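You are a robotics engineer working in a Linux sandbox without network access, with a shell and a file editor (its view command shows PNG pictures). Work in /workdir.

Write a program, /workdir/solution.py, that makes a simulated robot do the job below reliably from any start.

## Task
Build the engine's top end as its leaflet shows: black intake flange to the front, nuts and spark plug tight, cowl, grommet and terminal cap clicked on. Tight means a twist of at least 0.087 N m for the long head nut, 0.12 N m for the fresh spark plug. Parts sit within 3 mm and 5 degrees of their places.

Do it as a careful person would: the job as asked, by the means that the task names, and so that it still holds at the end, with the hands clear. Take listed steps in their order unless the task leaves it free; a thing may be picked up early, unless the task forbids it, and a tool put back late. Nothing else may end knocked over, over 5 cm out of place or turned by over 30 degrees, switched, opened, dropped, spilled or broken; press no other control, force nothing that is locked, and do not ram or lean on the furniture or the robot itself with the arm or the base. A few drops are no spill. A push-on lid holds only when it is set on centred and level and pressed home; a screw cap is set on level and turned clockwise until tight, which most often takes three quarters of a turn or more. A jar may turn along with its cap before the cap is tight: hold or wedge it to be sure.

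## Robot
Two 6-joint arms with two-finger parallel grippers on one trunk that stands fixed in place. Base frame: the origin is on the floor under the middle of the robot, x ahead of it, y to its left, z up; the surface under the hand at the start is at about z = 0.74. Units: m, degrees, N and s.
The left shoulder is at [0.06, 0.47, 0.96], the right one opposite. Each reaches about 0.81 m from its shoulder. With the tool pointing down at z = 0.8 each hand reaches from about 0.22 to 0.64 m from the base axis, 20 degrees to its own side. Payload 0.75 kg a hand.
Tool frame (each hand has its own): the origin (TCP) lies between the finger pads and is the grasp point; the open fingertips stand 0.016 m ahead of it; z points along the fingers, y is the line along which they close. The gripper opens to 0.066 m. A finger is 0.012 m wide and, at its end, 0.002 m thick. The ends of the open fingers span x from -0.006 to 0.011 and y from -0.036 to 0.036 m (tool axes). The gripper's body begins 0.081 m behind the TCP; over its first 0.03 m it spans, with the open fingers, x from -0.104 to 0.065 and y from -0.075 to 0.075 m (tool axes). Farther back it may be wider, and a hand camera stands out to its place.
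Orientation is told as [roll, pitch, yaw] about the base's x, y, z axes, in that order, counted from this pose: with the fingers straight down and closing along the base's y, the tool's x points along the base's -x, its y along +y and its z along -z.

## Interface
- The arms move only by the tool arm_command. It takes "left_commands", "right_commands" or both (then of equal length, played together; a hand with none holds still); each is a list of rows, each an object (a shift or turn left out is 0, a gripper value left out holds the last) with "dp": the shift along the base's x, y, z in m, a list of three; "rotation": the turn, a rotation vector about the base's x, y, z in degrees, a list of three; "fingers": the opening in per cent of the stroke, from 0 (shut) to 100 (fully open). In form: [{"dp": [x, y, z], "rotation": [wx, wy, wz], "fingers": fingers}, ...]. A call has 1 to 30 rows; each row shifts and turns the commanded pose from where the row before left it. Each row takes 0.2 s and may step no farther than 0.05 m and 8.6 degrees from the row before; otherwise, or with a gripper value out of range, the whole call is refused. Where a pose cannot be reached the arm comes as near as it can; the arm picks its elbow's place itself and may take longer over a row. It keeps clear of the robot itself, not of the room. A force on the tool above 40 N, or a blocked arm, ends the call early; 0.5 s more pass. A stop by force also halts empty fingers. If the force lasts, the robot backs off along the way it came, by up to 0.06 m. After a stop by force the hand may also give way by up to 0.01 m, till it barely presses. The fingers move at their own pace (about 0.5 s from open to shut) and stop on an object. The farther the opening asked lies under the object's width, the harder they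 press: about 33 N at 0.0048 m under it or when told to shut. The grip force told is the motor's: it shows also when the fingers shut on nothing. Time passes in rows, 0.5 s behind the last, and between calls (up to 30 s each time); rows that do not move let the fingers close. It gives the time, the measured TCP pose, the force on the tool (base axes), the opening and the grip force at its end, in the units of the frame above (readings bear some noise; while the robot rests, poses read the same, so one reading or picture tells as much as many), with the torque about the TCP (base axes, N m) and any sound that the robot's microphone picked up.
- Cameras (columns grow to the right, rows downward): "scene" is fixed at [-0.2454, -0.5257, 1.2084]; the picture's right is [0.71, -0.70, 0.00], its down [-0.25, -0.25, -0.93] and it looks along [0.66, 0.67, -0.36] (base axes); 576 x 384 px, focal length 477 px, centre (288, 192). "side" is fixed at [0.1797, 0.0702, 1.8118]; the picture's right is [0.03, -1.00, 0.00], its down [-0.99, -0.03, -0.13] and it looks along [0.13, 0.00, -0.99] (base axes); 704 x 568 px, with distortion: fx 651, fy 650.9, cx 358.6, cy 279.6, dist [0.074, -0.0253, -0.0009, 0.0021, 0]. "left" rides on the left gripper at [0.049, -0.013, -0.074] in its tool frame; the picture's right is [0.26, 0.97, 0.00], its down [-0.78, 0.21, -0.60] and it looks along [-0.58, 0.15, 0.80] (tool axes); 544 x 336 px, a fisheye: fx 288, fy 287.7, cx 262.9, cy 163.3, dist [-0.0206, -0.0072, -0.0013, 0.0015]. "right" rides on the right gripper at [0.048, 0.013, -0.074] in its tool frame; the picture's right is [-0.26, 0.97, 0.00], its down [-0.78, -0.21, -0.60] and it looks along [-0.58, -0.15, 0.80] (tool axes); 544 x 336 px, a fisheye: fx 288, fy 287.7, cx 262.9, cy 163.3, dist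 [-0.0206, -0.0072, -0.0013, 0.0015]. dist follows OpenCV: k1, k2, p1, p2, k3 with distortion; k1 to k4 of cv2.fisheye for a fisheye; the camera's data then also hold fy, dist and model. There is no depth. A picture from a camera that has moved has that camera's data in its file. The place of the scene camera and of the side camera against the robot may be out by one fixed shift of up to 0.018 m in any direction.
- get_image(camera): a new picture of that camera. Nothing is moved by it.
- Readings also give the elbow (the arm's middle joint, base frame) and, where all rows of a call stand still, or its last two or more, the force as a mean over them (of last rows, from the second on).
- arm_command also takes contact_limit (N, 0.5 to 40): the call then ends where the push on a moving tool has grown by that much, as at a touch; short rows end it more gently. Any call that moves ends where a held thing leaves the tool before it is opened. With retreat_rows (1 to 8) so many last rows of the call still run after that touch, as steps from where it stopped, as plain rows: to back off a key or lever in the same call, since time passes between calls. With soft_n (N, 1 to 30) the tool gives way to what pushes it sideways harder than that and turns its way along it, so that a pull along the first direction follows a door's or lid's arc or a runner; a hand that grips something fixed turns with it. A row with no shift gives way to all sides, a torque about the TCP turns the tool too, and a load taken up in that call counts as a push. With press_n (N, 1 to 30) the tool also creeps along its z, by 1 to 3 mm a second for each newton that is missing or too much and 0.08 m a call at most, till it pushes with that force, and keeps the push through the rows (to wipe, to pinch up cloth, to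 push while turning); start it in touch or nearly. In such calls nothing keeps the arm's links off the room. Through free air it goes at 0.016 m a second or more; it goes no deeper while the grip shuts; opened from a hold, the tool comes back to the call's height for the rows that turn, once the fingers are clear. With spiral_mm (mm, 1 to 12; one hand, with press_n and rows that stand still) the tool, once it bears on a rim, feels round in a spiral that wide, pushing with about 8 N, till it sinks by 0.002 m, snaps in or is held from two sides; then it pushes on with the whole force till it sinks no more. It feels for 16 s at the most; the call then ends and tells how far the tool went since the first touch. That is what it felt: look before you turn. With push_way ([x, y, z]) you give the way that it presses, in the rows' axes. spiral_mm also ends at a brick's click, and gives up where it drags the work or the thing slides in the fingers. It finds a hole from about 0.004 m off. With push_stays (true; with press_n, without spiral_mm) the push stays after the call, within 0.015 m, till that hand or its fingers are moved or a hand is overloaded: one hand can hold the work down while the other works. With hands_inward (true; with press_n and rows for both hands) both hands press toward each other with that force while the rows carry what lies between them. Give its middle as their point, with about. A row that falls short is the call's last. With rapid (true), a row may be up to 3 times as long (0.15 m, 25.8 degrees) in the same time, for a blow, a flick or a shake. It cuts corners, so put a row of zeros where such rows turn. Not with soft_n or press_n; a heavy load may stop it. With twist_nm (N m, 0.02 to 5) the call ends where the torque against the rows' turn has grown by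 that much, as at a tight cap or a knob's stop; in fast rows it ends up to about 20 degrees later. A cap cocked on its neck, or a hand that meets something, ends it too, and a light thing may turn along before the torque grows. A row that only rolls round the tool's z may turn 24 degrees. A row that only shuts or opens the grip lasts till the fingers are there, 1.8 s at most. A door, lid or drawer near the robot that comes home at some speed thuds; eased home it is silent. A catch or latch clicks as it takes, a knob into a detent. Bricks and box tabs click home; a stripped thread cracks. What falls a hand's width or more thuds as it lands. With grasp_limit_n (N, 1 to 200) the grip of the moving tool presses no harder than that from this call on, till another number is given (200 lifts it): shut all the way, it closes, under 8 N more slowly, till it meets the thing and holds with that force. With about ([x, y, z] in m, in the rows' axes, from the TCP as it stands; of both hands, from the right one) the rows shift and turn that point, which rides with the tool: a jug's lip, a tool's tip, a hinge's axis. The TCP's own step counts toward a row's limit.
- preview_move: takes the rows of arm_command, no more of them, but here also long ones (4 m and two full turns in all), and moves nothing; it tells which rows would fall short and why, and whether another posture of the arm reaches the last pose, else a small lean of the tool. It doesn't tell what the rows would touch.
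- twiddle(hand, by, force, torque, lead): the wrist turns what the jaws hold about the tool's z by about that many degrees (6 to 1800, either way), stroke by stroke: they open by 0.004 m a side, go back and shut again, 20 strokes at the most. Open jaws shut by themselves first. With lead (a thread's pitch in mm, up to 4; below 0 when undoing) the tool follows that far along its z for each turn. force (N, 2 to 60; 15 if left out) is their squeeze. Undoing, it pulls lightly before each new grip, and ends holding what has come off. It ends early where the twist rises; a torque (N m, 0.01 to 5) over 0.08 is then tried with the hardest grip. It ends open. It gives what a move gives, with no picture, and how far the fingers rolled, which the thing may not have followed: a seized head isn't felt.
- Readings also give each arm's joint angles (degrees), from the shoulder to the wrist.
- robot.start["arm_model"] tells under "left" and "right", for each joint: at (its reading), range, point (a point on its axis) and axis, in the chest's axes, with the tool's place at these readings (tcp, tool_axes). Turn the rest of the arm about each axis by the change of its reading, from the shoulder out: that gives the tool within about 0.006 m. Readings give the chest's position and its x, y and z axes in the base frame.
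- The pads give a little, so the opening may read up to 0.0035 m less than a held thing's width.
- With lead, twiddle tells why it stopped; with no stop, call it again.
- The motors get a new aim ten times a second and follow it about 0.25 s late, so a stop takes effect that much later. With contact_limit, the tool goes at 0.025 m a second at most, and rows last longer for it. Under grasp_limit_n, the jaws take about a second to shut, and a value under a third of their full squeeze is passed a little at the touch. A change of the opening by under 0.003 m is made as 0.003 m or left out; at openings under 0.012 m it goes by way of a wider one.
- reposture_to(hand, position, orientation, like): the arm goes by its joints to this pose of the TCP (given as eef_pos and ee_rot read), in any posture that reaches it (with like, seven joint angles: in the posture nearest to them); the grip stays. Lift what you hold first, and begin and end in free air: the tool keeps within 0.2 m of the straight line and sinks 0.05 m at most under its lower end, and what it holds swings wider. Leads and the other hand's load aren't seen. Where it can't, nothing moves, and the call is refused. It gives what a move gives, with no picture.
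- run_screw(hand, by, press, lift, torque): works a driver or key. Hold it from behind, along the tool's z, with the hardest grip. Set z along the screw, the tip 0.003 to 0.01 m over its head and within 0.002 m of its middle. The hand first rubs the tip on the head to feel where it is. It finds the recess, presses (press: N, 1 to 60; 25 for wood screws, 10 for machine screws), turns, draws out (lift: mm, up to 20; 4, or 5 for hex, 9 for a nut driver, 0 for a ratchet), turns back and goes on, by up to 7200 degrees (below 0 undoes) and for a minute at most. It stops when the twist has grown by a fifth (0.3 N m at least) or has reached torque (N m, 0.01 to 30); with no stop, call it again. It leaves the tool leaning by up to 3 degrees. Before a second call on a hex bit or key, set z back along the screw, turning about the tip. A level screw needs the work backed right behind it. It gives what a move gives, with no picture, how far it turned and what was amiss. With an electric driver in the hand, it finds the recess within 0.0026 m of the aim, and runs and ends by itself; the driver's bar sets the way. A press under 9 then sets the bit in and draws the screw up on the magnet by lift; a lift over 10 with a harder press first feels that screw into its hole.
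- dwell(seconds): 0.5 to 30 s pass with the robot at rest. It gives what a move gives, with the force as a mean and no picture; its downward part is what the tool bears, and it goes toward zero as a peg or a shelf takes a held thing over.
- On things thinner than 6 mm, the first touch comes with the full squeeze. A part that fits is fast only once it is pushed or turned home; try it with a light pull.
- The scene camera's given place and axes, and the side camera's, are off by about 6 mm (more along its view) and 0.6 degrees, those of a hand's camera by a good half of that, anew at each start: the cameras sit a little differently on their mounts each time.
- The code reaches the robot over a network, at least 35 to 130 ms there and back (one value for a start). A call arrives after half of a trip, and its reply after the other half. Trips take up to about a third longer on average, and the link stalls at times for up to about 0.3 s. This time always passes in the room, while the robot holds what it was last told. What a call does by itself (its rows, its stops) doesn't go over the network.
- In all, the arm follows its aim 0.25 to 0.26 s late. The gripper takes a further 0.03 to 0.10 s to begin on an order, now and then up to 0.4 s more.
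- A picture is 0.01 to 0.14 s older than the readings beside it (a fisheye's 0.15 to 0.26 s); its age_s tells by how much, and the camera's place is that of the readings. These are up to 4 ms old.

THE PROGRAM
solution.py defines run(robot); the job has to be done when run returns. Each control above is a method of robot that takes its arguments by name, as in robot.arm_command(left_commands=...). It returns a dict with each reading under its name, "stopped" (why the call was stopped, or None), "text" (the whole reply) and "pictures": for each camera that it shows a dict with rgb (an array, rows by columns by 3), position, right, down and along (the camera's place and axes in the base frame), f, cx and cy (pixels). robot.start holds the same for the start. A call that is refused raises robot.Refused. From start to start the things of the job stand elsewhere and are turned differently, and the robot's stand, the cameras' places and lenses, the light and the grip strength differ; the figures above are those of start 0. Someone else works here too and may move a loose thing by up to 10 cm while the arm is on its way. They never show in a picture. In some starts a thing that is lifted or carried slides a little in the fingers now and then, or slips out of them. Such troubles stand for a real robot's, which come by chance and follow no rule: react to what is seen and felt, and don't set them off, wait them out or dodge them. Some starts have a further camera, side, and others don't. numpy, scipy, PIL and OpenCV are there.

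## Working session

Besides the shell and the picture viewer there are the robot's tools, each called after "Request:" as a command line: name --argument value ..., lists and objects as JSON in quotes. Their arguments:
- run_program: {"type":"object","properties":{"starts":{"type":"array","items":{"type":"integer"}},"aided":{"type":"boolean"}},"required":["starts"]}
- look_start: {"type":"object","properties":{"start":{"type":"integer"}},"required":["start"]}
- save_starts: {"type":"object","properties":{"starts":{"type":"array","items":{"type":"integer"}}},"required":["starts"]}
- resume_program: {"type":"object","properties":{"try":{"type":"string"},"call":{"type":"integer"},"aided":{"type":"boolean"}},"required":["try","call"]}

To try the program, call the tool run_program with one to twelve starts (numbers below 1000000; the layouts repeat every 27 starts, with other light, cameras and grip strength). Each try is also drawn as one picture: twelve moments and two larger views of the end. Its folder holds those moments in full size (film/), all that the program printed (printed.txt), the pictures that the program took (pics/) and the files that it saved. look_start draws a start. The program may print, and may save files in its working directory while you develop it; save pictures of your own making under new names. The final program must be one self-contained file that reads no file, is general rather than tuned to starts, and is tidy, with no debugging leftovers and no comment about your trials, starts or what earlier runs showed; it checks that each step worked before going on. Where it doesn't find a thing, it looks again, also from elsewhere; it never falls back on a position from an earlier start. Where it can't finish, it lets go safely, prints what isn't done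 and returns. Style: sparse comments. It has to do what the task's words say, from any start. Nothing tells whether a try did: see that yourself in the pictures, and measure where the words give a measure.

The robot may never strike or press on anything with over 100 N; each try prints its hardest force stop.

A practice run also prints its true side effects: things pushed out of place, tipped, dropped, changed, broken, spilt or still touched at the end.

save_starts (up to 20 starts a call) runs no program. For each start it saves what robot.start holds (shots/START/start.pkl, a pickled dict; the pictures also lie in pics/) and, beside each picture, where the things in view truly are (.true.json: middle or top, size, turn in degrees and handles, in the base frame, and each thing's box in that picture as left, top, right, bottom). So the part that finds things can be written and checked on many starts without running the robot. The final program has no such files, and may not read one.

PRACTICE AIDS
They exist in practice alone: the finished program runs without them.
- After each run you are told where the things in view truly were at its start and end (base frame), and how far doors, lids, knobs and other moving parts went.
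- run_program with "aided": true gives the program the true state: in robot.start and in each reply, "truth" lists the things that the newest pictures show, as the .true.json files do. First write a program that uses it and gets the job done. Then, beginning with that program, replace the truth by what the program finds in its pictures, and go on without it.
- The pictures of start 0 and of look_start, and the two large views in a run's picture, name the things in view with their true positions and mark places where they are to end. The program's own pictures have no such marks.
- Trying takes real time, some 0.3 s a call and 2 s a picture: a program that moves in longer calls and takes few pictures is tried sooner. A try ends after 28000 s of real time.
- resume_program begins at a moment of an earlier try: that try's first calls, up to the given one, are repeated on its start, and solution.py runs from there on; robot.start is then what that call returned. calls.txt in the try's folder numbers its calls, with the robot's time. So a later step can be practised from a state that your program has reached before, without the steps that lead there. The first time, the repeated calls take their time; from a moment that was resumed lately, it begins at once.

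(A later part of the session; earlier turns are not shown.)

```bash
cd /workdir/w; cat src/n_run.py; cat src/c_parts.py; cat src/j_bench.py
```

```text
# ---------------------------------------------------------------- the job

CENTRED_ON = {PLUG: HEAD, COWL: HEAD, GROMMET: COWL, CAP: PLUG}


class Job:
    TRIES = 14

    def __init__(self, robot):
        self.rig = Rig(robot)
        self.bench, self.seats = Bench(self.rig), seats()

    def get_ready(self):
        for arm in self.rig.arms:
            arm.move(arm.parked)
        for arm in self.rig.arms:
            if not (any(fit_fingers(arm) for _ in range(3)) and find_engine(arm, self.bench.engine) and calibrate(arm, self.bench.engine)):
                raise Trouble(f'the {arm.side} camera could not find the engine')
            self.bench.park(arm)
        self.bench.survey(Bench.WHOLE)

    def deliver(self, seat):
        """Takes a part one leg of its way: to a place for a new grip, or to its seat."""
        bench, kind = self.bench, seat.kind
        planners = [Planner(bench, part, seat) for part in bench.find(kind)]
        if not planners:
            raise Missing(f'the {kind.name} cannot be found')
        planner = min(planners, key=lambda p: min(p.at_rest(arm).min() for arm in self.rig.arms) - 100 * p.part.staged)
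        part, looked = planner.part, {}
        cost, arm, way, twin, stage = planner.first_leg()
        while arm not in looked:
            looked[arm] = bench.examine(arm, part)
            cost, arm, way, twin, stage = planner.first_leg()
        if cost > 2000:
            raise Trouble(f'no arm can take the {kind.name}')
        bench.park(self.rig.other(arm))
        pick(bench, arm, part, way, twin, looked[arm])
        grip = inverse(part.local)[None], kind.widths[[way]]
        if stage is not None:
            set_down(bench, arm, stage[planner.at_stage(arm, stage, *grip).argmin()])
            part.staged = True
            return
        poses, cost = planner.at_seat(arm, *grip)
        watcher = lower(bench, arm, seat, poses[cost.argmin()])
        release(arm)
        seat.part, part.mounted = part, True
        arm.fingers(WIDE)
        self.check(seat, [arm.look()] + ([watcher.look()] if watcher else []))

    def close_looks(self, seat):
        """A picture of the seat from each arm."""
        views, relief = [], self.bench.relief()
        for arm in self.rig.arms:
            self.bench.park(self.rig.other(arm))
            arm.fingers(WIDE)
            views.append(self.bench.vantage(arm, seat.pose[:3, 3] + [0, 0, 5], 130 + seat.kind.radius, 35, 0, relief))
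        return [view for view in views if view]

    def check(self, seat, views=(), enough=0.36):
        """Gives the height of the seat's part over it. Where it is not on its seat, it counts as loose again or as lost."""
        part, kind, stack = seat.part, seat.kind, self.bench.stack()
        support = find_on_seat(seat, views, stack) if views else 0
        if support < 0.5 or not seat.is_met():
            log('doubt %.2f' % support, (part.pose - seat.pose)[:3, 3].round(1), round(lean(part.pose)))
            views = list(views) + self.close_looks(seat)
            support = find_on_seat(seat, views, stack)
        shot(views, stack, part)
        miss = (part.pose - seat.pose)[:3, 3]
        log('check', kind.name, '%.2f' % support, miss.round(1), 'lean %.1f yaw %.0f' % (lean(part.pose), heading(part.pose[:, 0])), error_of(part))
        seen = support > enough
        if not (seen and seat.is_met()):
            seat.part, part.mounted = None, False
            if not seen:
                self.bench.forget(part, dropped=True)
            raise Trouble(f'the {kind.name} is not on its seat')
        aside = miss[:2] * (kind not in (WASHER, NUT))
        part.local = shift(*aside, miss[2] * (miss[2] > 2.2 and kind.height > 3)) @ seat.pose @ turn('z', heading(part.pose[:, 0]))
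        return miss[2]

    def secure(self, seat):
        """Tightens the seat's part or clicks it on, where it needs that. True once it holds."""
        if seat.lead:
            tight = tighten(self.bench, seat)
            return self.check(seat) < 2.2 and tight
        if seat.kind in PRESS_GAP:
            for limit in 27, 34:
                press_home(self.bench, seat, limit)
                if self.rig.clicks > seat.clicks:
                    break
            self.check(seat)
            if self.rig.clicks == seat.clicks:
                seat.part.mounted, seat.part = False, None
                return False
        return True

    def free_hands(self, seat):
        """After trouble: sets down what is still held, or writes it off as lost."""
        for arm in self.rig.arms:
            part = arm.held
            if part and not arm.slipped:
                if norm(part.pose[:2, 3]) < 50:
                    lift(arm, max(seat.clear + 14 - part.foot, 5))
                planner, grip = Planner(self.bench, part, seat), (inverse(part.local)[None], np.array([arm.gap]))
                poses = np.concatenate(list(planner.stages()) or [part.pose[None]])
                cost = planner.at_stage(arm, poses, *grip)[:, 0] + 0.02 * norm(poses[:, :2, 3] - part.pose[:2, 3])
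                set_down(self.bench, arm, poses[cost.argmin()], look=False)
            elif part:
                part.local, part.parent, arm.held, arm.slipped = part.pose, None, None, False
                arm.fingers(arm.held_gap + 8)
                lift(arm, 30)
                if norm(part.pose[:2, 3]) < 60:
                    part.local = shift(z=seat.drop) @ seat.pose @ turn('z', heading(part.pose[:, 0]))
                    seat.part, part.mounted = part, True
                    self.check(seat, enough=0.47)
                else:
                    self.bench.forget(part, dropped=True)
            elif depth := self.bench.relief().reach_depth(arm, arm.q, 2):
                arm.fingers(arm.gap + 4)
                lift(arm, min(depth, 60) + 10)

    def mount(self, seat):
        below = [s.part for s in self.seats if s.done and s.kind is CENTRED_ON.get(seat.kind)]
        if below:
            seat.pose[:2, 3] = below[0].pose[:2, 3]
        for _ in range(self.TRIES):
            try:
                self.free_hands(seat)
                if seat.part is None:
                    seat.clicks = self.rig.clicks
                    self.deliver(seat)
                if seat.part and self.secure(seat):
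                    seat.done, self.bench.tried = True, []
                    return
            except Missing:
                raise
            except MISHAPS as trouble:
                log('TROUBLE', trouble, '' if isinstance(trouble, Trouble) else 'BUG ' + traceback.format_exc())
                print(f'Trying again: {trouble}.')
        raise Trouble(f'the {seat.kind.name} could not be fitted')

    def stand_clear(self):
        seat = next((seat for seat in self.seats if not seat.done), self.seats[-1])
        for step in [lambda: self.free_hands(seat)] * 2 + [lambda arm=arm: self.bench.park(arm) for arm in self.rig.arms]:
            try:
                step()
            except MISHAPS as trouble:
                print(f'While standing clear: {trouble}.')


def run(robot):
    job = Job(robot)
    try:
        job.get_ready()
        for seat in job.seats:
            job.mount(seat)
    except MISHAPS as trouble:
        print(f'Stopped: {trouble}.')
    job.stand_clear()
    left = [seat.kind.name for seat in job.seats if not seat.done]
    print('Not done: ' + ', '.join(left) + '.' if left else 'The top end is built.')


# ---------------------------------------------------------------- the hand and the engine

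LENS_RIM = 1.02
TIP = np.array([3.0, 0.0, 16.75])
WIDE = 66.0


def finger_solids(gap, show=''):
    """Each finger is a wedge under a thick root; its pad leans in toward the tip."""
    out = []
    for s in (1, -1):
        def section(x0, x1, y0, y1):
            return rectangle(x1 - x0, y1 - y0, x=(x0 + x1) / 2, y=s * (gap + y0 + y1) / 2)
        waist = section(-23.6, 15.2, 5.3, 25.2)
        out.append(Solid(waist, -52, 0, section(-4.75, 4.7, 0.1, 2.8), show=show, place=shift(*TIP)))
        out.append(Solid(section(-31, 27, 7, 30), -72, -52, waist, show='', place=shift(*TIP)))
    return out


def finger_lines(gap):
    """The edges of the fingers that their own camera sees."""
    def pad(x, slope, back):
        return [x + slope * back, gap / 2 + 0.07 + 0.101 * back, -back]

    def flank(back):
        return [4.69 + 0.2026 * back, gap / 2 + 2.79 + 0.431 * back, -back]
    lines = [(pad(-4.76, -0.362, 2), pad(-4.76, -0.362, 58), 22), (flank(2), flank(50), 22),
             (pad(-2.8, 0, 0), pad(2.7, 0, 0), 8), (pad(6.1, 0, 71.8), pad(17.1, 0, 71.8), 6),
             (pad(-4.91, 0.2026, 28), pad(-4.91, 0.2026, 58), 10), (pad(5.36, -0.364, 28), pad(5.36, -0.364, 50), 8)]
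    return Wires([(TIP + np.multiply(a, [1, s, 1]), TIP + np.multiply(b, [1, s, 1]), n) for a, b, n in lines for s in (1, -1)])


STUDS = 20.0 * np.array([(1, 1), (-1, 1), (-1, -1), (1, -1)])
DECK, PISTON_TOP, STUD_TOP = 81.85, 109.95, 156.9
CRANK = shift(z=46) @ turn('y', 90)
CRANKCASE = Shape(
    Solid(rectangle(111.3, 131.4, x=9.8), 0.7, 5, pitch=4),
    Solid(rectangle(56.4, 60.4, 6), DECK - 8, DECK, holes=[(0, 0, 18.45)], show='thc'),
    Solid(rectangle(62, 62), 5, DECK - 6, show=''),
    Solid(rectangle(44, 96), 5, 14, show=''),
    rod(16.78, DECK - 8, PISTON_TOP, show='tsc'),
    rod(42, 28, 61, place=CRANK, show=''), rod(18, -44, -28, place=CRANK, show=''), rod(7, -60, -44, place=CRANK, show=''),
    *[rod(2.57, DECK, STUD_TOP - 1.4, x=x, y=y, show='s', pitch=2.5) for x, y in STUDS],
    *[rod(2.75, STUD_TOP - 1.4, STUD_TOP, 1.6, x=x, y=y, pitch=0.4) for x, y in STUDS],
    *[rod(4.75, 5, 9.7, x=9.8 + 46.15 * a, y=56 * b, pitch=4) for a in (1, -1) for b in (1, -1)])


# ---------------------------------------------------------------- the parts

def tool_pose(point, azimuth, tilt, roll=0.0):
    """The tool at a point, leaning by tilt from straight down so that it points along the azimuth."""
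    return shift(*point) @ turn('z', azimuth) @ turn('y', -np.asarray(tilt)) @ turn('z', roll) @ DOWN


def grips(point, width, azimuths=(0,), bite=5.0, tilts=range(-60, 61, 6), dislike=0, asides=(0,)):
    """Ways to hold a part at a point that lies bite behind the fingertips: pose of the tool, width, cost, and False for no pinch."""
    return [(tool_pose(point, azimuth, tilt) @ shift(*[aside, 0, bite] - TIP), width,
             dislike + 4 * abs(aside) + abs(tilt) * (0.3 if tilt > 0 else 0.45), False)
            for aside in asides for azimuth in azimuths for tilt in tilts]


def pinches(width, azimuth, dislike):
    """Ways to take a thin part off a surface, with the fingertips' lower corner on that surface."""
    out = []
    for side in 1, -1:
        for tilt, inset in (0, 3.7), (0, 2.2), (6, 0.5), (12, 0), (18, 0), (26, -0.5), (34, -0.5):
            tool = tool_pose((-side * inset, 0, 0.4), 0, side * tilt) @ shift(*-TIP - [side * 4.7, 0, 0])
            out.append((turn('z', azimuth) @ tool, width, dislike + 1.5 * tilt + 5 * (3.7 - inset), True))
    return out


def endwise(length, radius):
    """Ways to hold a part that lies on its side by its two ends."""
    return [(turn('z', spin) @ shift(z=length / 2) @ turn('x', 90) @ tool, *rest) for spin in range(0, 360, 90)
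            for tool, *rest in grips((0, 0, radius), length, bite=3, tilts=range(-48, 49, 12), dislike=20)]


def stud_holes(radius):
    return [(x, y, radius) for x, y in STUDS]


class Kind:
    """A sort of thing, in a frame at the middle of its foot.

    It looks the same when turned by period (0: round) or, if it flips, upside down. It may stand at any of the levels,
    or lie with its axis at the height lies, or in one of its falls: pairs of a slant and a spin about its axis.
    sure is the share of its edges that has to show.
    """

    def __init__(self, name, period, *solids, tint, sure, count=1, squeeze=200, ways=(), flips=False, lies=None, levels=(0,), falls=()):
        self.name, self.period, self.squeeze, self.flips, self.lies = name, period, squeeze, flips, lies
        self.tint, self.sure, self.count = np.array(tint), sure, count
        self.shape = Shape(*solids)
        self.height, self.radius = float(self.shape.corners[:, 2].max()), float(norm(self.shape.corners[:, :2]).max())
        if ways:
            self.tools, self.widths, self.costs, self.pinched = map(np.array, zip(*ways))
        self.turns = turn('z', np.arange(0, 360, period or 15))
        self.twins = EVERY_15 if period == 60 else self.turns  # the jaws turn a hexagon to their own yaw
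        if flips:
            self.twins = np.r_[self.twins, shift(z=self.height) @ turn('x', 180) @ self.twins]
        yaws = np.arange(0, period or 1, min(20, 300 / self.radius))
        self.rests = [shift(z=z) @ turn('z', yaw) for z in levels for yaw in yaws]
        if lies:
            self.rests += [self.lying(yaw) for yaw in range(0, 180 if flips else 360, 12)]
        self.falls = [self.slanted(yaw, *fall) for fall in falls
                      for yaw in (yaws if fall[0] == 180 else np.arange(0, 360, min(12, 200 / self.radius)))]

    def slanted(self, yaw, slant, spin):
        T = turn('z', yaw) @ turn('y', slant) @ turn('z', spin) @ shift(z=-self.height / 2)
        return shift(z=-carry(T, self.shape.corners)[:, 2].min()) @ T

    def lying(self, yaw):
        return shift(z=self.lies) @ turn('z', yaw) @ turn('y', 90) @ turn('z', 30) @ shift(z=-self.height / 2)


STEEP = range(-138, 139, 6)
FLAT = range(30, 61, 6)
OVER = [tilt for tilt in range(-174, 181, 6) if abs(tilt) > 40]
RIB = 15.0
BORE = [(0, 0, 17.13)] + stud_holes(3.47)
INTAKE = shift(z=23) @ turn('y', -90)

BASE_GASKET = Kind(
    'base gasket', 180,
    Solid(rectangle(55.8, 59.8, 6), 0, 1.5, holes=[(0, 0, 19.1)] + stud_holes(3.75)),
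    ways=grips((0, 0, 0.7), 60, bite=8, dislike=4) + grips((0, 0, 0.7), 56, [90], 8) + grips((0, -15, 0.7), 56, [90], 8, FLAT, 20)
    + pinches(60, 0, 30) + pinches(56, 90, 30),
    squeeze=6, levels=(0, RIB), tint=(0, -0.5, -0.1), sure=0.6)
BARREL = Kind(
    'barrel', 360,
    Solid(rectangle(56.6, 60.4, 6.7), 1, 12.2, holes=BORE, show='bhc'), Solid(rectangle(58.1, 64, 7.5), 12.2, 47.8, holes=BORE, show='tsc'),
    Solid(rectangle(53.8, 53.8, 5.9), 47.8, 48, holes=BORE, show='thc'),
    Solid(rectangle(23, 27.8, 3), 29, 34.2, place=INTAKE, show='ts'), rod(6, 34.2, 34.3, place=INTAKE, show='t'),
    ways=grips((0, 0, 42), 58, [90, 270], 4) + grips((0, 24, 41), 16, [0, 180], 6, dislike=15)
    + grips((0, -24, 41), 16, [0, 180], 6, dislike=15) + grips((0, 0, 25), 64, [0, 180], 0, OVER, 70) + endwise(48, 23),
    falls=[(90, 0), (90, 90), (90, 180), (90, 270), (180, 0)], tint=(-0.15, -0.03, 0.09), sure=0.52)
COPPER_GASKET = Kind(
    'copper gasket', 180,
    Solid(rectangle(53.9, 53.9, 6), 0, 1, holes=[(0, 0, 17.6)] + stud_holes(3.75)),
    ways=grips((0, 0, 0.5), 54, [0, 90], 8) + pinches(54, 0, 30) + pinches(54, 90, 30),
    squeeze=6, levels=(0, RIB), tint=(-0.2, 0.25, -0.17), sure=0.6)
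< truncated lines 306-344 >
...0, 0), (180, 0)], tint=(-1.05, 0, 0.08), sure=0.55)
CAP = Kind(
    'terminal cap', 0,
    rod(8.7, 0, 30, show='bs'), rod(8.7, 30, 32.5, 6.4, show='tbs'), rod(8, 0, 0.1, holes=[(0, 0, 6)], show='hc'),
    ways=grips((0, 0, 23), 17.4, bite=4, tilts=STEEP), lies=8.7, tint=(-0.45, 0.42, -0.45), sure=0.6)

RACK_RIBS, RAIL_RIBS = (-66, -22, 22, 66), (-60, -30, 30, 60)
RACK = Kind(
    'washer rack', 180,
    Solid(rectangle(24, 160), 0, 6, show='tsc'), *[Solid(rectangle(24, 8.4, y=y), 6, RIB, show='tsc') for y in RACK_RIBS],
    tint=(-0.2, 0.1, -0.09), sure=0.46)
RAILS = Kind(
    'gasket rails', 180,
    Solid(rectangle(40, 160), 0, 6, show='tsc'), *[Solid(rectangle(40, 8, y=y), 6, RIB, show='tsc') for y in RAIL_RIBS],
    tint=(-0.2, 0.1, -0.12), sure=0.36)
BLOCK = Kind('plug block', 90, Solid(rectangle(34, 34), 0, 15.6, show='tbsc'), tint=(-0.4, 0.13, -0.14), sure=0.55)

KINDS = BARREL, COWL, BASE_GASKET, COPPER_GASKET, HEAD, GROMMET, RAILS, RACK, BLOCK, CAP, PLUG, NUT, WASHER
# What tells a part from its reverse: the barrel's orange port and the cap's dark mouth.
MARKS = {BARREL: (INTAKE @ shift(z=34.5), turn('z', 180), (0, 1, -1), 0.35), CAP: (DOWN, shift(z=CAP.height) @ DOWN, (-1, 0, 0), 1.02)}
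SHARES_GROUND = {RAILS: (BASE_GASKET, COPPER_GASKET), BASE_GASKET: (RAILS,), COPPER_GASKET: (RAILS,), PLUG: (BLOCK,), WASHER: (RACK, RAILS)}


class Part(Frame):
    def __init__(self, kind, pose):
        super().__init__(pose, kind.shape)
        self.kind, self.mounted, self.staged, self.doubted = kind, False, False, False

    @property
    def middle(self):
        return carry(self.pose, [0, 0, self.kind.height / 2])

    @property
    def foot(self):
        return self.pose[2, 3]

    @property
    def sure(self):
        """A washer that leans is dull and shows less."""
        return self.kind.sure * (0.7 if self.kind is WASHER and abs(self.pose[2, 2]) < 0.92 else 1)

    def settle(self):
        """Takes a resting part as level where its lean is too small to be real."""
        axis, middle = self.pose[:3, 2] * np.sign(self.pose[2, 2]), self.middle
        if norm(axis[:2]) * max(self.kind.radius, self.kind.height) < 1.3:
            self.local = nudged(self.local, np.r_[np.degrees(np.cross(axis, [0, 0, 1])), 0, 0, 0])
            self.local = shift(*middle - self.middle) @ self.local


class Seat:
    """Where a part goes. On the way down it has to pass gates, each from an upper height of its foot to a lower."""

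    def __init__(self, kind, z, gates, clear=STUD_TOP, xy=(0, 0), drop=0.0, lead=None):
        self.kind, self.pose, self.gates, self.clear, self.drop, self.lead = kind, shift(*xy, z), gates, clear, drop, lead
        self.z, self.part, self.done, self.clicks = z, None, False, 0

    def is_met(self):
        """Whether its part is on it, or hangs where the next part or a turn will bring it down."""
        miss = (self.part.pose - self.pose)[:3, 3]
        slant = 42 if self.kind is WASHER else 25 if self.kind.height < 3 else 7
        return norm(miss[:2]) < 3 and miss[2] < self.drop + 2.5 and lean(self.part.pose) < slant


def seats():
    head, plate, plug_top = DECK + 50.5, DECK + 64.5, 198.0
    crosswise = STUDS[[0, 2, 1, 3]]
    return [Seat(BASE_GASKET, DECK, [(STUD_TOP, 150)], drop=15),
            Seat(BARREL, DECK + 1.5, [(STUD_TOP, 148), (PISTON_TOP, 103)]),
            Seat(COPPER_GASKET, DECK + 49.5, [(STUD_TOP, 149)], drop=10),
            Seat(HEAD, head, [(STUD_TOP, 149)]),
            *[Seat(WASHER, plate, [(STUD_TOP, 152.8)], xy=xy, drop=7.3) for xy in crosswise],
            *[Seat(NUT, plate + 1.6, [(STUD_TOP, 152)], xy=xy, drop=6.4, lead=1.0) for xy in crosswise],
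            Seat(PLUG, 152.8, [(161.7, 155)], clear=165, drop=5, lead=1.25),
            Seat(COWL, 136.2, [(146.5, 141)], clear=plug_top, drop=1),
            Seat(GROMMET, 174, [(179.2, 176)], clear=plug_top, drop=2),
            Seat(CAP, 182, [(190.5, 184.5)], clear=plug_top, drop=1.7)]


# ---------------------------------------------------------------- the table

class Bench:
    """What is known of the table, and the looks that keep it known."""
    WHOLE = [(x, y) for ys in ((80, 210, 340), (-40, -150, -260)) for i, x in enumerate((-160, -30, 100)) for y in ys[::(-1) ** i]]

    def __init__(self, rig):
        self.rig, self.engine, self.things = rig, Frame(np.eye(4), CRANKCASE), []
        self.unknown, self.unseen = np.ones((2,) + GROUND.shape[:2], bool)
        self.last_seen, self.dropped, self.hunts, self.mirages, self.tried = {}, {}, {}, [], []
        x = np.arange(Relief.SIZE[0]) + Relief.CORNER[0]
        self.floor = np.tile(np.clip(2.3 * (x[:, None] - 140), 70, 280), Relief.SIZE[1]).astype(np.float32)

    def bodies(self, without=()):
        return [self.engine] + [p for p in self.things if p.parent is None and p not in without]

    def stack(self):
        return [self.engine] + [p for p in self.things if p.mounted]

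    def loose(self, *kinds):
        return [p for p in self.things if p.kind in kinds and not p.mounted]

    def relief(self, without=()):
        return Relief(self.bodies(without), self.floor)

    def surface(self, kind):
        """The relief of all that a part of this kind may lie on."""
        return Relief(self.bodies(self.loose(kind, BLOCK if kind is PLUG else kind)), np.full(Relief.SIZE, -0.01, np.float32))

    def forget(self, part, dropped=False):
        self.last_seen[part.kind] = part.middle[:2]
        if dropped:
            self.dropped[part.kind] = part.middle[:2]
        self.things.remove(part)

    def park(self, arm):
        if not arm.is_parked:
            travel(arm, arm.parked, self.relief())

    def vantage(self, arm, target, distance, elevation, azimuth, relief):
        """Takes the best picture of the target that the arm can, the azimuth counted from its own side."""
        azimuth += heading(target - arm.base[:3, 3])
        poses, grid = camera_poses(arm, target, distance + np.array([0, 20, 45, 80, 130]), np.arange(20, 91, 5),
                                   azimuth + np.arange(-45, 46, 15), [0])
        Q = arm.calibration.joints(poses)
        cost = norm((grid - [distance, elevation, azimuth, 0]) / [2, 1, 1.5, 1]) + 999 * (joint_margin(Q) < 4)
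        best = np.argsort(cost)[:min(150, (cost < 999).sum())]
        if len(best):
            best = best[(relief.reach_depth(arm, Q[best], 8) == 0) & (apart(arm, Q[best], self.rig.other(arm)) > 20)]
        for i in best[:40]:
            eye = carry(poses[i], arm.mount[:3, 3])
            if norm(target[:2]) < 50 or not any(hidden(body, target[None], eye).any() for body in self.stack()):
                travel(arm, Q[i], relief)
                return arm.look()
        return None

    def learn(self, view):
        """Improves an arm's calibration by a view that shows enough of the engine."""
        stack, hand = self.stack(), view.hand.local
        if sum(len(view.outline(body, stack)) for body in stack) > 120:
            support, information = fit_view(view, stack, reach=8)
            if support > 0.6:
                view.arm.calibration.learn(view.q, view.hand.local, information)
                view.arm.trust(view)
                return True
        view.hand.local = hand
        return False

    def survey(self, spots, distance=280, anywhere=False, lost=None):
        """Looks down on these spots and takes in what stands round them."""
        views, relief = [], self.relief()
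        for arm in self.rig.arms:
            mine = [spot for spot in spots if (spot[1] > 20) == (arm.side == 'left')]
            if mine:
                self.park(self.rig.other(arm))
                arm.fingers(WIDE)
            for i, spot in enumerate(mine):
                view = self.vantage(arm, np.r_[spot, 0.0], distance, 85, 30 * (-1) ** i, relief)
                if view:
                    self.learn(view)
                    views.append(view)
        for view in views:
            view.hand.local = view.arm.calibration.hand(view.q)
        self.take_in(views, np.min([norm(GROUND - spot) for spot in spots], 0) < 0.5 * distance, anywhere, lost)

    def take_in(self, views, area, anywhere=False, lost=None):
        seen, taken = footprints(views)
        self.unknown = np.where(seen & (area | self.unseen), taken, self.unknown) & ~covered([self.engine], 6)
        self.unseen &= ~seen
        ground = taken & area & on_table(self.unknown)
        for kind in KINDS:
            missing = kind.count - sum(p.kind is kind for p in self.things)
            if missing:
                found = self.pick_out(kind, missing, views, ground, area, anywhere and kind is lost, kind is lost)
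                log('found', kind.name, [(round(s, 2), np.round(p.middle), round(lean(p.pose))) for s, p in found])
                for _, thing in found:
                    if kind in (RAILS, RACK, BLOCK):
                        thing.local = shift(*thing.pose[:2, 3]) @ turn('z', heading(thing.pose[:, 0]))
                    self.things.append(thing)
        self.unknown = without_shadows(self.unknown, covered(self.bodies(), 8))
        self.floor = clutter_heights(self.unknown, self.rig.left.base[0, 3] + 116)

    def attitudes(self, kind, odd):
        """The ways that a part may rest. Only a plug is ever found askew without having been dropped."""
        return kind.rests + kind.falls * (kind in self.dropped or odd and kind is PLUG)

    def pick_out(self, kind, count, views, ground, area, anywhere, lost):
        """Parts of a kind on the ground or on their holder, or else anywhere: on top of other things or leaning on them."""
        below, surface = self.loose(*SHARES_GROUND.get(kind, ())), self.surface(kind)
        free = (ground | covered(below) & area) & ~covered(self.bodies(below), 4)
        poses = placements(kind, self.attitudes(kind, lost), free)
        if anywhere:
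            free = (ground & covered(self.bodies(), int(2 * kind.radius)) | covered(self.bodies(), 8)) & area
            rests = [rest for rest in self.attitudes(kind, lost) if carry(rest, kind.shape.corners)[:, 2].min() < 1]
            poses = draped(kind, placements(kind, rests[::len(rests) // 100 + 1], free), surface)

        def allowed(part):
            rivals = sum(p.kind is kind and norm(p.middle - part.middle) < 7 for p in self.mirages + 2 * self.things)
            seen_by = views_of(part, views, self.bodies(), 3)
            return ((kind.radius > 15 or free[cell(part.middle)]) and rests_on(part, surface) and rivals < 2
                    and len(seen_by) > anywhere and has_its_colour(part, seen_by))
        return [f for f in detect(kind, poses, views, self.bodies(), allowed, count) if f[0] > 0.82 * kind.sure or not lost]

    def leftovers(self, kind, count):
        """Close looks at the unknown patches of the table that come nearest to a part's size."""
        _, _, stats, middles = cv2.connectedComponentsWithStats(opened(self.unknown & on_table(self.unknown), 2).astype(np.uint8))
        misfit = np.abs(np.log(stats[:, cv2.CC_STAT_AREA] / covered([Part(kind, kind.rests[-1])], 4).sum()))
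        for i in np.argsort(misfit)[:min(count, (misfit < 2).sum())]:
            yield Relief.CORNER + CELL * middles[i, ::-1] + circle(12, count=3), 170, False

    def searches(self, kind):
        """Ever more thorough sets of spots to look at, each with the distance to look from, and whether to look on top of things."""
        for holder in self.loose(*SHARES_GROUND.get(kind, ())[:1]):
            yield carry(holder.pose, [(0, y * holder.kind.radius, 0) for y in np.linspace(-0.8, 0.8, 4)])[:, :2], 170, False
        yield from self.leftovers(kind, 2)
        yield np.add(self.WHOLE, (10, -25)), 280, False
        if kind in self.last_seen:
            yield self.dropped.setdefault(kind, self.last_seen[kind]) + circle(65, count=6), 230, True
        yield from self.leftovers(kind, 8)
        yield np.add(self.WHOLE, 45), 240, False
        yield np.multiply(self.WHOLE, 1.45), 280, False
        yield np.add(self.WHOLE, -20), 250, True

    def find(self, kind):
        """The loose parts of a kind, searched for where none is known. After a false find, the search goes on."""
        if kind in self.last_seen and not self.loose(kind):
            self.survey(self.last_seen[kind] + rectangle(120, 120), 260, False, kind)
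        for search in () if self.loose(kind) else self.hunts.setdefault(kind, self.searches(kind)):
            self.survey(*search, kind)
            if self.loose(kind):
                break
        return self.loose(kind)

    def examine(self, arm, part):
        """Takes close looks at a resting part and finds its pose anew."""
        kind, relief = part.kind, self.relief()
        self.park(self.rig.other(arm))
        arm.fingers(WIDE)
        views = [self.vantage(arm, part.middle, 135 + kind.radius, *way, relief) for way in ((55, 40), (80, -20))]
        views = [view for view in views if view]
        poses, surface = [shift(*part.middle[:2]) @ rest for rest in self.attitudes(kind, bool(lean(part.pose) > 20))], self.surface(kind)
        if kind in self.dropped:
            poses += draped(kind, [T for T in poses if surface.depth(carry(T, kind.shape.corners), 0) > 2], surface)
        threaded = part.foot > DECK
        found = detect(kind, [part.pose] + poses, views, self.bodies([part]),
                       lambda p: threaded and norm(p.middle - part.middle) < 2.5 or rests_on(p, surface))
        log('examine', kind.name, arm.side, [(round(s, 2), p.middle - part.middle, round(lean(p.pose))) for s, p in found], error_of(found and found[0][1] or part))
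        if not found:
            shot(views, [part], part)
            self.forget(part)
            self.mirages.append(part)
            raise Trouble(f'the {kind.name} is no longer where it was')
        part.local = found[0][1].local
        self.hunts.pop(kind, None)
        if kind in MARKS:
            self.find_mark(arm, part, views, relief)
        fit(part, views, neighbours(self.bodies(), part.middle), spread(3, [2, 2, 1]))
        part.settle()
        shot(views, [part], part)
        for rack in self.loose(RACK) if kind is WASHER else ():
            part.local = part.local @ turn('z', heading(carry(inverse(part.pose), part.pose[:3, 3] + rack.pose[:3, 0])))
        return views

    def find_mark(self, arm, part, views, relief):
        place, reverse = MARKS[part.kind][:2]
        evidence = mark_evidence(part, views, self.bodies())
        for side in 0, 180, 35, 215, -35, 145:
            azimuth = wrapped(heading((part.pose @ place)[:, 2]) + side - heading(part.middle - arm.base[:3, 3]))
            if abs(evidence) < 0.25 and abs(azimuth) < 115:
                view = self.vantage(arm, part.middle, 140 + part.kind.radius, 40, azimuth, relief)
                evidence += mark_evidence(part, [view] if view else [], self.bodies())
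        log('mark', evidence)
        if evidence < 0:
            part.local = part.local @ reverse
```

```bash
cd /workdir/w; sed -n 140,186p src/c_parts.py; cat src/f_room.py src/g_find.py
```

```text
    'copper gasket', 180,
    Solid(rectangle(53.9, 53.9, 6), 0, 1, holes=[(0, 0, 17.6)] + stud_holes(3.75)),
    ways=grips((0, 0, 0.5), 54, [0, 90], 8) + pinches(54, 0, 30) + pinches(54, 90, 30),
    squeeze=6, levels=(0, RIB), tint=(-0.2, 0.25, -0.17), sure=0.6)
COPPER_GASKET.rests = [rest for rest in COPPER_GASKET.rests if abs(rest[0, 0]) > 0.68]  # it is square, and goes on turned as it lies
HEAD = Kind(
    'head', 180,
    Solid(rectangle(58, 64, 7.2), 2.2, 13.8, holes=stud_holes(3.62), show='tbshc'), Solid(rectangle(54, 54, 6), 0, 2.2, show=''),
    rod(11.3, 13.8, 27.2, show='ts'), rod(8, 27.2, 27.25, holes=[(0, 0, 7.07)], show='hc'),
    ways=grips((0, 0, 22.5), 22, range(0, 180, 15), 4) + grips((0, 0, 7), 58, [90], 2, OVER, 30) + endwise(13.8, 24),
    falls=[(90, 0), (90, 90), (180, 0)], tint=(-0.15, -0.04, 0.11), sure=0.5)
WASHER = Kind(
    'washer', 0,
    rod(6.95, 0, 1.6, holes=[(0, 0, 3.46)], show='tbhc', pitch=1),
    ways=grips((0, 0, 0.8), 14, bite=3.3, asides=(0, -2, 2)) + pinches(14, 0, 15),
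    count=4, squeeze=12, flips=True, levels=(0, 6, RIB), tint=(0, -0.03, 0.13), sure=0.62)
WASHER.rests += [shift(z=z) @ turn('z', yaw) @ turn('x', slant) for z, slant in ((9.6, 31), (11, 45)) for yaw in range(0, 360, 90)]
NUT = Kind(
    'nut', 60,
    Solid(polygon(10, 6), 0, 16, holes=[(0, 0, 2.97)], show='tbshc', pitch=1),
    ways=grips((0, 0, 11), 10, bite=3, tilts=STEEP) + grips((0, 0, 10), 10, bite=1, tilts=STEEP, dislike=6),
    count=4, flips=True, lies=5.0, tint=(-0.25, 0.08, -0.35), sure=0.4)
PLUG = Kind(
    'spark plug', 60,
    rod(6.65, 0, 7.85, show='bs'), rod(8.95, 7.85, 11.9, show='bs'), Solid(polygon(18.9, 6), 11.9, 19, show='tbsc'),
    rod(7.35, 19, 25.8, 5.3, show='s'), rod(5.3, 25.8, 36.9, show='ts'), rod(2.85, 39, 45.1, show='ts'),
    ways=grips((0, 0, 16.5), 19, bite=3, tilts=STEEP) + grips((0, 0, 32), 10.6, bite=4, tilts=STEEP, dislike=25),
    lies=9.5, levels=(0, 4.7), falls=[(slant, 30) for slant in (55, 74, 104, 118)], tint=(-0.1, 0, 0.07), sure=0.44)
COWL = Kind(
    'cowl', 180,
    Solid(rectangle(64.8, 70.9, 9.1), 0, 32.7, holes=[(0, 0, 14.7)], show='tbs'), rod(18.8, 32.7, 43, holes=[(0, 0, 14.7)], show='tshc'),
    *[Solid(rectangle(43.5, 3, y=y), 32.6, 32.7, show='t') for y in (-30.1, -24.05, 24.05, 30.1)],
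    ways=grips((0, 0, 39.5), 37.6, range(0, 180, 15), 3) + grips((0, 0, 40.5), 37.6, [0, 90], 1, OVER, 20)
    + grips((0, 0, 15), 64.8, [90], 0, OVER, 90) + endwise(32.7, 31),
    falls=[(90, 0), (90, 90), (180, 0)], tint=(-0.9, 0.84, 0.2), sure=0.5)
GROMMET = Kind(
    'grommet', 0,
    rod(20.9, 6.6, 13.4, holes=[(0, 0, 11.7)], show='tbs'), rod(20.9, 13.4, 15, 18.3, holes=[(0, 0, 11.7)], show='th'),
    rod(14.5, 0, 6.6, holes=[(0, 0, 11.8)], show='bsh'),
    ways=grips((0, 0, 11), 41.8, bite=2.5) + grips((-11, 0, 11), 39, bite=2.5, tilts=FLAT, dislike=20)
    + grips((0, 16.3, 11), 9.2, bite=2.5, dislike=25) + grips((0, -16.3, 11), 9.2, bite=2.5, dislike=25)
    + grips((0, 0, 8.5), 41.8, [0], 1.5, OVER, 20),
    squeeze=10, falls=[(90, 0), (180, 0)], tint=(-1.05, 0, 0.08), sure=0.55)
CAP = Kind(
    'terminal cap', 0,
    rod(8.7, 0, 30, show='bs'), rod(8.7, 30, 32.5, 6.4, show='tbs'), rod(8, 0, 0.1, holes=[(0, 0, 6)], show='hc'),
    ways=grips((0, 0, 23), 17.4, bite=4, tilts=STEEP), lies=8.7, tint=(-0.45, 0.42, -0.45), sure=0.6)


# ---------------------------------------------------------------- keeping clear

def skin(solids, pitch):
    """Points spread over the faces of four-sided solids."""
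    points = []
    for solid in solids:
        low, high = solid.corners[:4], solid.corners[4:]
        for t in np.linspace(0, 1, int(norm(high - low).max() / pitch) + 2):
            ring = low + t * (high - low)
            for a, b in zip(ring, np.roll(ring, -1, 0)):
                points.append(np.linspace(a, b, int(norm(b - a) / pitch) + 1, endpoint=False))
    return np.concatenate(points)


PALM_SOLIDS = [*[Solid(s * np.array([(38, 0), (24, 75), (-24, 75), (-38, 0)]), -108, -80, show='') for s in (1, -1)],
               Solid(rectangle(34, 50, x=49), -108, -80, show=''), Solid(rectangle(70, 56, x=-70), -150, -88, show=''),
               Solid(rectangle(70, 70), -230, -108, show='')]
PALM = skin(PALM_SOLIDS, 18)
BALLS = np.array([(0, 0, -5, 38), (0, 35, -55, 38), (0, -35, -55, 38), (0, 45, -105, 45), (0, -45, -105, 45),
                  (-72, 0, -115, 45), (45, 0, -92, 38), (0, 0, -165, 48)], float)


@lru_cache
def finger_skin(gap, pitch):
    return skin(finger_solids(gap), pitch)


def finger_ridges(gap):
    """Points along the long edges of the fingers' ends."""
    return np.concatenate([np.linspace(s.corners[4:], s.corners[:4], 40)[:11].reshape(-1, 3) for s in finger_solids(gap)[::2]])


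def hand_shape(gap):
    return Shape(*finger_solids(gap, 's'), *PALM_SOLIDS)


def forearm(arm, Q):
    elbow, wrist, _ = (arm.base @ T for T in links(Q))
    t = np.linspace(0, 1, 9)[:, None]
    return elbow[..., None, :3, 3] * t + wrist[..., None, :3, 3] * (1 - t)


def balls(arm, Q):
    return np.concatenate([carry(arm.calibration.hand(Q), BALLS[:, :3]), forearm(arm, Q)], -2), np.r_[BALLS[:, 3], [45] * 9]


def apart(arm, Q, other, q=None):
    """Room between this arm, at each of the readings Q, and the other."""
    (here, r), (there, s) = balls(arm, Q), balls(other, other.q if q is None else q)
    return (norm(here[..., None, :] - there) - r[:, None] - s).min((-1, -2))


def widened(image, radius):
    pitch = radius // 4
    steps = square_grid(radius - pitch)
    disc = (norm(steps) < radius - pitch + 0.3) & ((steps % max(pitch, 1) == 0) | (np.abs(steps) == radius - pitch)).all(-1)
    return cv2.dilate(cv2.dilate(image, np.ones((2 * pitch + 1,) * 2, np.uint8)), disc.astype(np.uint8))


class Relief:
    """The height of everything on the table on a 1 mm grid, and how deep the robot would reach into it."""
    CORNER, SIZE = np.array([-400, -480]), (840, 1120)

    def __init__(self, bodies, floor):
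        self.heights = floor.copy()
        for body in bodies:
            for solid in body.shape.solids:
                corners, T = carry(body.pose, solid.corners), body.pose @ solid.place
                cells = np.clip(corners[:, :2] - self.CORNER, 0, np.array(self.SIZE) - 2)
                (x0, y0), (x1, y1) = cells.min(0).astype(int), cells.max(0).astype(int) + 2
                mask = np.zeros((x1 - x0, y1 - y0), np.uint8)
                cv2.fillConvexPoly(mask, cv2.convexHull(np.round(cells - [x0, y0]).astype(np.int32)[:, ::-1].copy()), 1)
                if lean(T) < 10 and solid.holes and solid.holes[0][2] > 10:
                    cv2.circle(mask, tuple(np.round(T[:2, 3] - self.CORNER - [x0, y0]).astype(int)[::-1].tolist()), int(solid.holes[0][2]), 0, -1)
                patch = self.heights[x0:x1, y0:y1]
                patch[mask > 0] = np.maximum(patch[mask > 0], corners[:, 2].max())
        self.maps = {0: self.heights}

    def depth(self, points, margin):
        if margin not in self.maps:
            self.maps[margin] = widened(self.heights, margin)
        i, j = (np.clip((points[..., k] - (self.CORNER[k] - 0.5)).astype(np.int32), 0, self.SIZE[k] - 1) for k in (0, 1))
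        return np.maximum((self.maps[margin].take(i * self.SIZE[1] + j) - points[..., 2]).max(-1), 0)

    def arm_depth(self, arm, Q, margin=0):
        palm = carry(arm.calibration.hand(Q), PALM) - [0, 0, 4 + margin]
        return np.maximum(self.depth(palm, 10 + margin), self.depth(forearm(arm, Q) - [0, 0, 40 + margin], 36))

    def reach_depth(self, arm, Q, margin):
        """The same for the whole arm with its fingers and its load."""
        points = finger_skin(round(arm.gap), 9)
        if arm.held:
            points = np.r_[points, carry(arm.held.local, arm.held.shape.corners[::2])]
        fingers = carry(arm.calibration.hand(Q), points) - [0, 0, margin]
        return np.maximum(self.depth(fingers, 4 + margin), self.arm_depth(arm, Q, margin))


def arc(start, goal, pace=1.0):
    """Joint readings from start to goal, evenly by the joints and a row apart."""
    poses = links(np.linspace(start, goal, 9))[2]
    d = offset(poses[1:], poses[:-1])
    count = max(norm(d[:, :3]).sum() / 6.5, norm(d[:, 3:]).sum() / 28, np.abs(goal - start).max() / 8) / pace
    return np.linspace(start, goal, int(count + 0.999) + 1)[1:]


def sweep(arm, path):
    """A long move through free air."""
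    arm.bias, arm.drift = np.zeros(6), np.eye(4)
    if not arm.follow(path):
        raise Trouble(f'the {arm.side} arm was stopped on its way')
    arm.move(path[-1])


def raised(q, height):
    """Joint readings with the hand that much higher, drawn in where the arm would have to stretch."""
    T = shift(z=height) @ links(q)[2]
    wrist = T[:3, 3] - HAND * T[:3, 2]
    T[:2, 3] -= unit(wrist[:2]) * max(0, norm(wrist[:2]) - np.sqrt(max(590 ** 2 - wrist[2] ** 2, 0)))
    up = joints_for(T)
    return np.clip(np.where(np.abs(up - q) < 60, up, q), JOINT_LOW + 3, JOINT_HIGH - 3) if height else q


def route(arm, goal, relief):
    """Way points to the goal by the joints, and how near the way comes to anything."""
    start, best = arm.q, None
    for first, last in sorted(np.ndindex(5, 5), key=sum):
        stops = [start, raised(start, 55 * first), raised(goal, 55 * last), goal]
        Q = np.concatenate([[start]] + [arc(a, b, 0.5) for a, b in zip(stops, stops[1:])])
        gap = apart(arm, Q, arm.rig.other(arm))
        risk = np.maximum(relief.reach_depth(arm, Q, 1), -gap)
        cost = 30 * risk.sum() + relief.reach_depth(arm, Q, 14).sum() + np.maximum(25 - gap, 0).sum() + 0.5 * len(Q)
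        if best is None or cost < best[0]:
            best = cost, stops, risk[3:-2].max(initial=0)
        if cost <= 0.5 * len(Q):
            break
    return best[1:]


def travel(arm, goal, relief, make_way=True):
    """Goes to these joint readings clear of all things. The other arm makes way if it has to and holds nothing."""
    stops, risk = route(arm, goal, relief)
    other = arm.rig.other(arm)
    if risk > 6 and make_way and not (other.held or other.is_parked):
        travel(other, other.parked, relief, False)
        stops, risk = route(arm, goal, relief)
    if risk > 6:
        raise Trouble(f'the {arm.side} arm has no free way')
    sweep(arm, [q for a, b in zip(stops, stops[1:]) for q in arc(a, b, 0.7 if arm.held else 1.0)] or [goal])


# ---------------------------------------------------------------- finding things

CELL = 2
GROUND = np.stack(np.meshgrid(*[np.arange(c, c + n, CELL) for c, n in zip(Relief.CORNER, Relief.SIZE)], indexing='ij'), -1)


def cell(point):
    return tuple(np.clip(np.round((point[:2] - Relief.CORNER) / CELL).astype(int), 0, np.array(GROUND.shape[:2]) - 1))


def footprints(views):
    """The cells of the table that the views show, and those of them where something stands."""
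    seen, bare = np.zeros((2,) + GROUND.shape[:2])
    for view in views:
        near = norm(GROUND - view.eye[:2]) < 330
        points = np.c_[GROUND[near], np.full(near.sum(), 3)]
        uv, weight = view.project(points), norm(points - view.eye) ** -2.0
        seen[near] += weight * view.shows(uv)
        bare[near] += weight * view.at(view.bare, uv)
    return seen > 0, (seen > 0) & (bare <= 0.35 * seen)


def covered(bodies, margin=0):
    mask = np.zeros(GROUND.shape[:2], np.uint8)
    for body in bodies:
        for solid in body.shape.solids:
            cells = (carry(body.pose, solid.corners)[:, :2] - Relief.CORNER) / CELL
            cv2.fillConvexPoly(mask, cv2.convexHull(np.round(cells[:, ::-1]).astype(np.int32)), 1)
    return widened(mask, margin // CELL) > 0


def neighbours(bodies, point, reach=130):
    return [body for body in bodies if norm(body.pose[:2, 3] - point[:2]) < reach]


def views_of(part, views, bodies, count):
    """The nearest views that show the middle of a part. Only the engine can hide a big one."""
    point = part.middle
    around = point + np.r_[np.eye(3), -np.eye(3)] * 4
    blockers = neighbours(bodies if part.kind.radius < 15 else neighbours(bodies, np.zeros(2), 10), point, 110)
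    views = (view for view in sorted(views, key=lambda view: norm(view.eye - point)) if view.shows(view.project(around)).all())
    views = list(islice((view for view in views if not any(hidden(body, around[2:3], view.eye).any() for body in blockers)), count))
    return [view for view in views if norm(view.eye - point) < 1.6 * norm(views[0].eye - point) + 30]


def play(kind):
    return min(7 + kind.radius / 5, 14)


def box_grid(step, *reaches):
    return np.stack(np.meshgrid(*[square_grid(reach, step)[0, :, 1] for reach in reaches], indexing='ij'), -1)


def slid(part, views, blockers, grid, lenient=0.0, far=1e6):
    """Shifts a part to the point of this grid where its edges match the views best, and not too far. Gives that match."""
    total, count, axes = np.zeros(grid.shape[:3]), 10, (part.pose @ inverse(part.local))[:3, :3]
    for view in views:
        edges = view.outline(part, blockers)
        if len(edges) > 8:
            here, *moved = view.project(part.middle + np.r_[np.zeros((1, 3)), axes.T])
            scores = view.matches(part.pose, edges, grid @ (moved - here))
            total += len(edges) * (scores + lenient * (maximum_filter(scores, 3) - scores))
            count += len(edges)
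    best = (total / count - norm(grid) / far).argmax()
    part.local = shift(*grid.reshape(-1, 3)[best]) @ part.local
    return total.flat[best] / count


def search(part, views, blockers, guesses, grid, loose):
    """Finds a part near one of these poses, the nearer to the first the likelier. Gives the share of its edges that show."""
    pairs, reaches = [(view, part) for view in views], (7, 5, 4, 3, 2, 2) * (part.kind is not WASHER) + (1.5, 1.5)
    far = 3.6 * max(part.kind.radius, part.kind.height) if part.parent else 150

    def doubt():
        return norm(offset(part.local, guesses[0]) / spread(300, far))

    def fitted(guess):
        part.local = guess
        support = share(refine(pairs, {part: (guess, loose)}, blockers, reaches)[0])
        return support - doubt(), support, part.local

    def moved(guess):
        part.local = guess
        return slid(part, views, blockers, grid, far=1.5 * far) - doubt() / 1.5, part.local
    fits = [fitted(guesses[0])]
    if part.parent is None or fits[0][0] < part.kind.sure + 0.2:
        fits += [fitted(pose) for _, pose in sorted(map(moved, guesses), key=lambda m: -m[0])[:5]]
    _, support, part.local = max(fits, key=lambda f: f[0] - (part.parent is not None and not between_pads(part.shape, f[2], views[0].gap)))
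    return support


def fit(part, views, blockers, loose, reach=0, anchors=()):
    """Fits a resting part to the views. Gives the share of its edges that they confirm."""
    free = {view.hand: (view.hand.local, spread(0.12, 0.5)) for view in views}
    free[part] = part.local, loose
    pairs = dict.fromkeys((view, body) for view in views for body in [part, *anchors])
    support, _ = refine(pairs, free, blockers, (9, 7, 6, 5)[4 - reach:] + (4, 3, 2, 1.5, 1.5))
    return share({pair: value for pair, value in support.items() if pair[1] is part})


def has_its_colour(part, views):
    """Whether the middling colour just inside a part's edges is that of its kind."""
    tints = [np.zeros((1, 3))]
    for view in views:
        edges = view.outline(part)
        P = carry(part.pose, edges[:, :3])
        side = unit(np.cross(P - view.eye, edges[:, 3:] @ part.pose[:3, :3].T))
        P = np.r_[P + 1.5 * side, P - 1.5 * side]
        tints.append(view.at(view.tints, view.project(P[hidden(part, P + 60 * unit(P - view.eye), view.eye)])))
    wanted = part.kind.tint
    return (np.abs(np.median(np.concatenate(tints), 0) - wanted) < [0.7, 0.15, 0.12] + [0, 0.3, 0.45] * np.abs(wanted)).all()


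def mark_evidence(part, views, blockers):
    """Above 0 where the views show a part's mark on the side where its frame has it."""
    place, reverse, weights, level = MARKS[part.kind]
    total = 0.0
    for side, T in (1, part.pose @ place), (-1, part.pose @ reverse @ place):
        spot = carry(T, [(x, y, 0) for x, y in circle(2, count=4)])
        for view in views:
            facing, uv = unit(view.eye - T[:3, 3]) @ T[:3, 2], view.project(spot)
            if facing > 0.3 and view.shows(uv).all() and not any(hidden(b, spot, view.eye).any() for b in blockers if b is not part):
                total += side * facing * np.clip(view.at(view.tints, uv).mean(0) @ weights - level, -0.3, 0.6)
    return total


def placements(kind, rests, ground):
    """Every place where a thing of this kind could rest on these cells, roughly."""
    half = int(max(kind.radius, kind.height) / CELL) + 2
    i, j = cell(np.zeros(2))
    for rest in rests:
        outline = covered([Part(kind, rest)])[i - half:i + half + 1, j - half:j + half + 1].astype(np.float32)
        cover = cv2.filter2D(ground.astype(np.float32), -1, outline / outline.sum(), borderType=cv2.BORDER_CONSTANT)
        points, cover = GROUND[cover > 0.5], cv2.GaussianBlur(cover, (0, 0), 2)[cover > 0.5]
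        while len(points):
            point = points[cover.argmax()]
            yield shift(*point) @ rest
            others = np.abs(points - point).max(1) > 1.3 * play(kind)
            others &= (cover > min(cover.max() - 0.1, 0.62 if kind.lies else 1)) | (norm(points - point) > 0.8 * half * CELL)
            points, cover = points[others], cover[others]


def rests_on(part, relief):
    """Whether a small part would lie on what is under it, neither sunk into it nor in the air."""
    points = carry(part.pose, part.shape.corners * [0.6, 0.6, 1])
    return part.kind.radius > 15 or relief.depth(points, 0) < 2.5 and relief.depth(points - [0, 0, 4 + part.kind.height / 8], 0) > 0


def draped(kind, poses, relief):
    """These poses let down onto the relief, each leaning as far as that brings its middle lower. Those that would topple are left out."""
    leans, points = LEANS[::1 if kind.radius > 15 else 5], kind.shape.edges[::len(kind.shape.edges) // 90 + 1, :3]
    for T in poses:
        middle = shift(*carry(T, [0, 0, kind.height / 2]))
        leaning = middle @ leans @ inverse(middle) @ T
        rises = relief.depth(carry(leaning, points) - [0, 0, 50], 0) - 50
        if lean(leans[rises.argmin()]) < 22.5:
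            yield shift(z=rises.min()) @ leaning[rises.argmin()]


def detect(kind, poses, views, bodies, allowed, count=1):
    """The best things of this kind that the views show near these poses, each with the share of its edges that show."""
    parts, grid = [Part(kind, pose) for pose in poses], box_grid(play(kind) / 11.01, play(kind), play(kind), 0)

    def match(part, looks):
        return slid(part, views_of(part, views, bodies, looks), neighbours(bodies, part.middle, 90) * (kind is RAILS), grid, 0.5)
    if len(parts) > 300 * count:
        parts = sorted(parts, key=lambda part: -match(Part(kind, part.pose), 1))[:150 * count]
    fitted, hands = [], [view.hand.local for view in views]
    for part in sorted(parts, key=lambda part: -match(part, 3))[:100 * count]:
        if len(fitted) < 6 + 5 * count and sum(norm(part.middle - other.middle) < 8 for _, other in fitted) < 5 and allowed(part):
            seen_by = views_of(part, views, bodies, 4)
            loose = spread([6, 6, 5] if kind.height < 3 else [1.5, 1.5, 5], [3, 3, 0.6])
            fitted.append((fit(part, seen_by, neighbours(bodies, part.middle), loose) if seen_by else 0, part))
            for view, hand in zip(views, hands):
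                view.hand.local = hand
    best = []
    for support, part in sorted(fitted, key=lambda f: -f[0]):
        if support > part.sure and allowed(part) and all(norm((part.middle - other.middle)[:2]) > 1.5 * kind.radius for _, other in best):
            best.append((support, part))
    return best[:count]


def opened(mask, radius):
    disc = cv2.getStructuringElement(cv2.MORPH_ELLIPSE, (2 * (radius // CELL) + 1,) * 2)
    return cv2.morphologyEx(mask.astype(np.uint8), cv2.MORPH_OPEN, disc) > 0


def without_shadows(taken, known):
    """The taken cells but for the known ones and the scraps that hang on to these."""
    labels = cv2.connectedComponents(opened(taken & ~known, 4).astype(np.uint8))[1]
    scraps = np.unique(labels[widened(known.astype(np.uint8), 2) > 0])
    scraps = scraps[(scraps > 0) & (np.bincount(labels.ravel())[scraps] < 300)]
    return taken & ~known & ~np.isin(labels, scraps)


def behind_the_rim(taken):
    x, y = np.moveaxis(GROUND, -1, 0)
    rim = (taken[:, np.abs(y[0]) < 300].mean(1) > 0.8) & (x[:, 0] < -180)
    return x > x[rim, 0].max(initial=-999)


def on_table(taken):
    """The cells that belong neither to the table's surroundings nor to a leaflet."""
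    vast = cv2.morphologyEx(taken.astype(np.uint8), cv2.MORPH_OPEN, np.ones((41, 61), np.uint8))
    return (widened(vast, 7) == 0) & behind_the_rim(taken)


def clutter_heights(unknown, body_front):
    """Heights to keep above, for cells that hold unknown things: wider things count as higher, and leaflets lean back."""
    x = GROUND[..., 0]
    things = (opened(unknown, 4) & behind_the_rim(unknown)).astype(np.uint8)
    heights = np.where(things, np.minimum(8 + 2.3 * CELL * cv2.distanceTransform(things, cv2.DIST_L2, 3), 60), -0.5)
    walls = cv2.morphologyEx(things * (x > 100), cv2.MORPH_CLOSE, np.ones((1, 41), np.uint8))
    walls = np.maximum.accumulate(cv2.morphologyEx(walls, cv2.MORPH_OPEN, np.ones((11, 61), np.uint8)), 0)
    heights = np.where(walls, np.clip(2.3 * CELL * np.cumsum(walls, 0), heights, 280), heights)
    heights[x < body_front] = 98
    return np.kron(heights, np.ones((CELL, CELL))).astype(np.float32)
```

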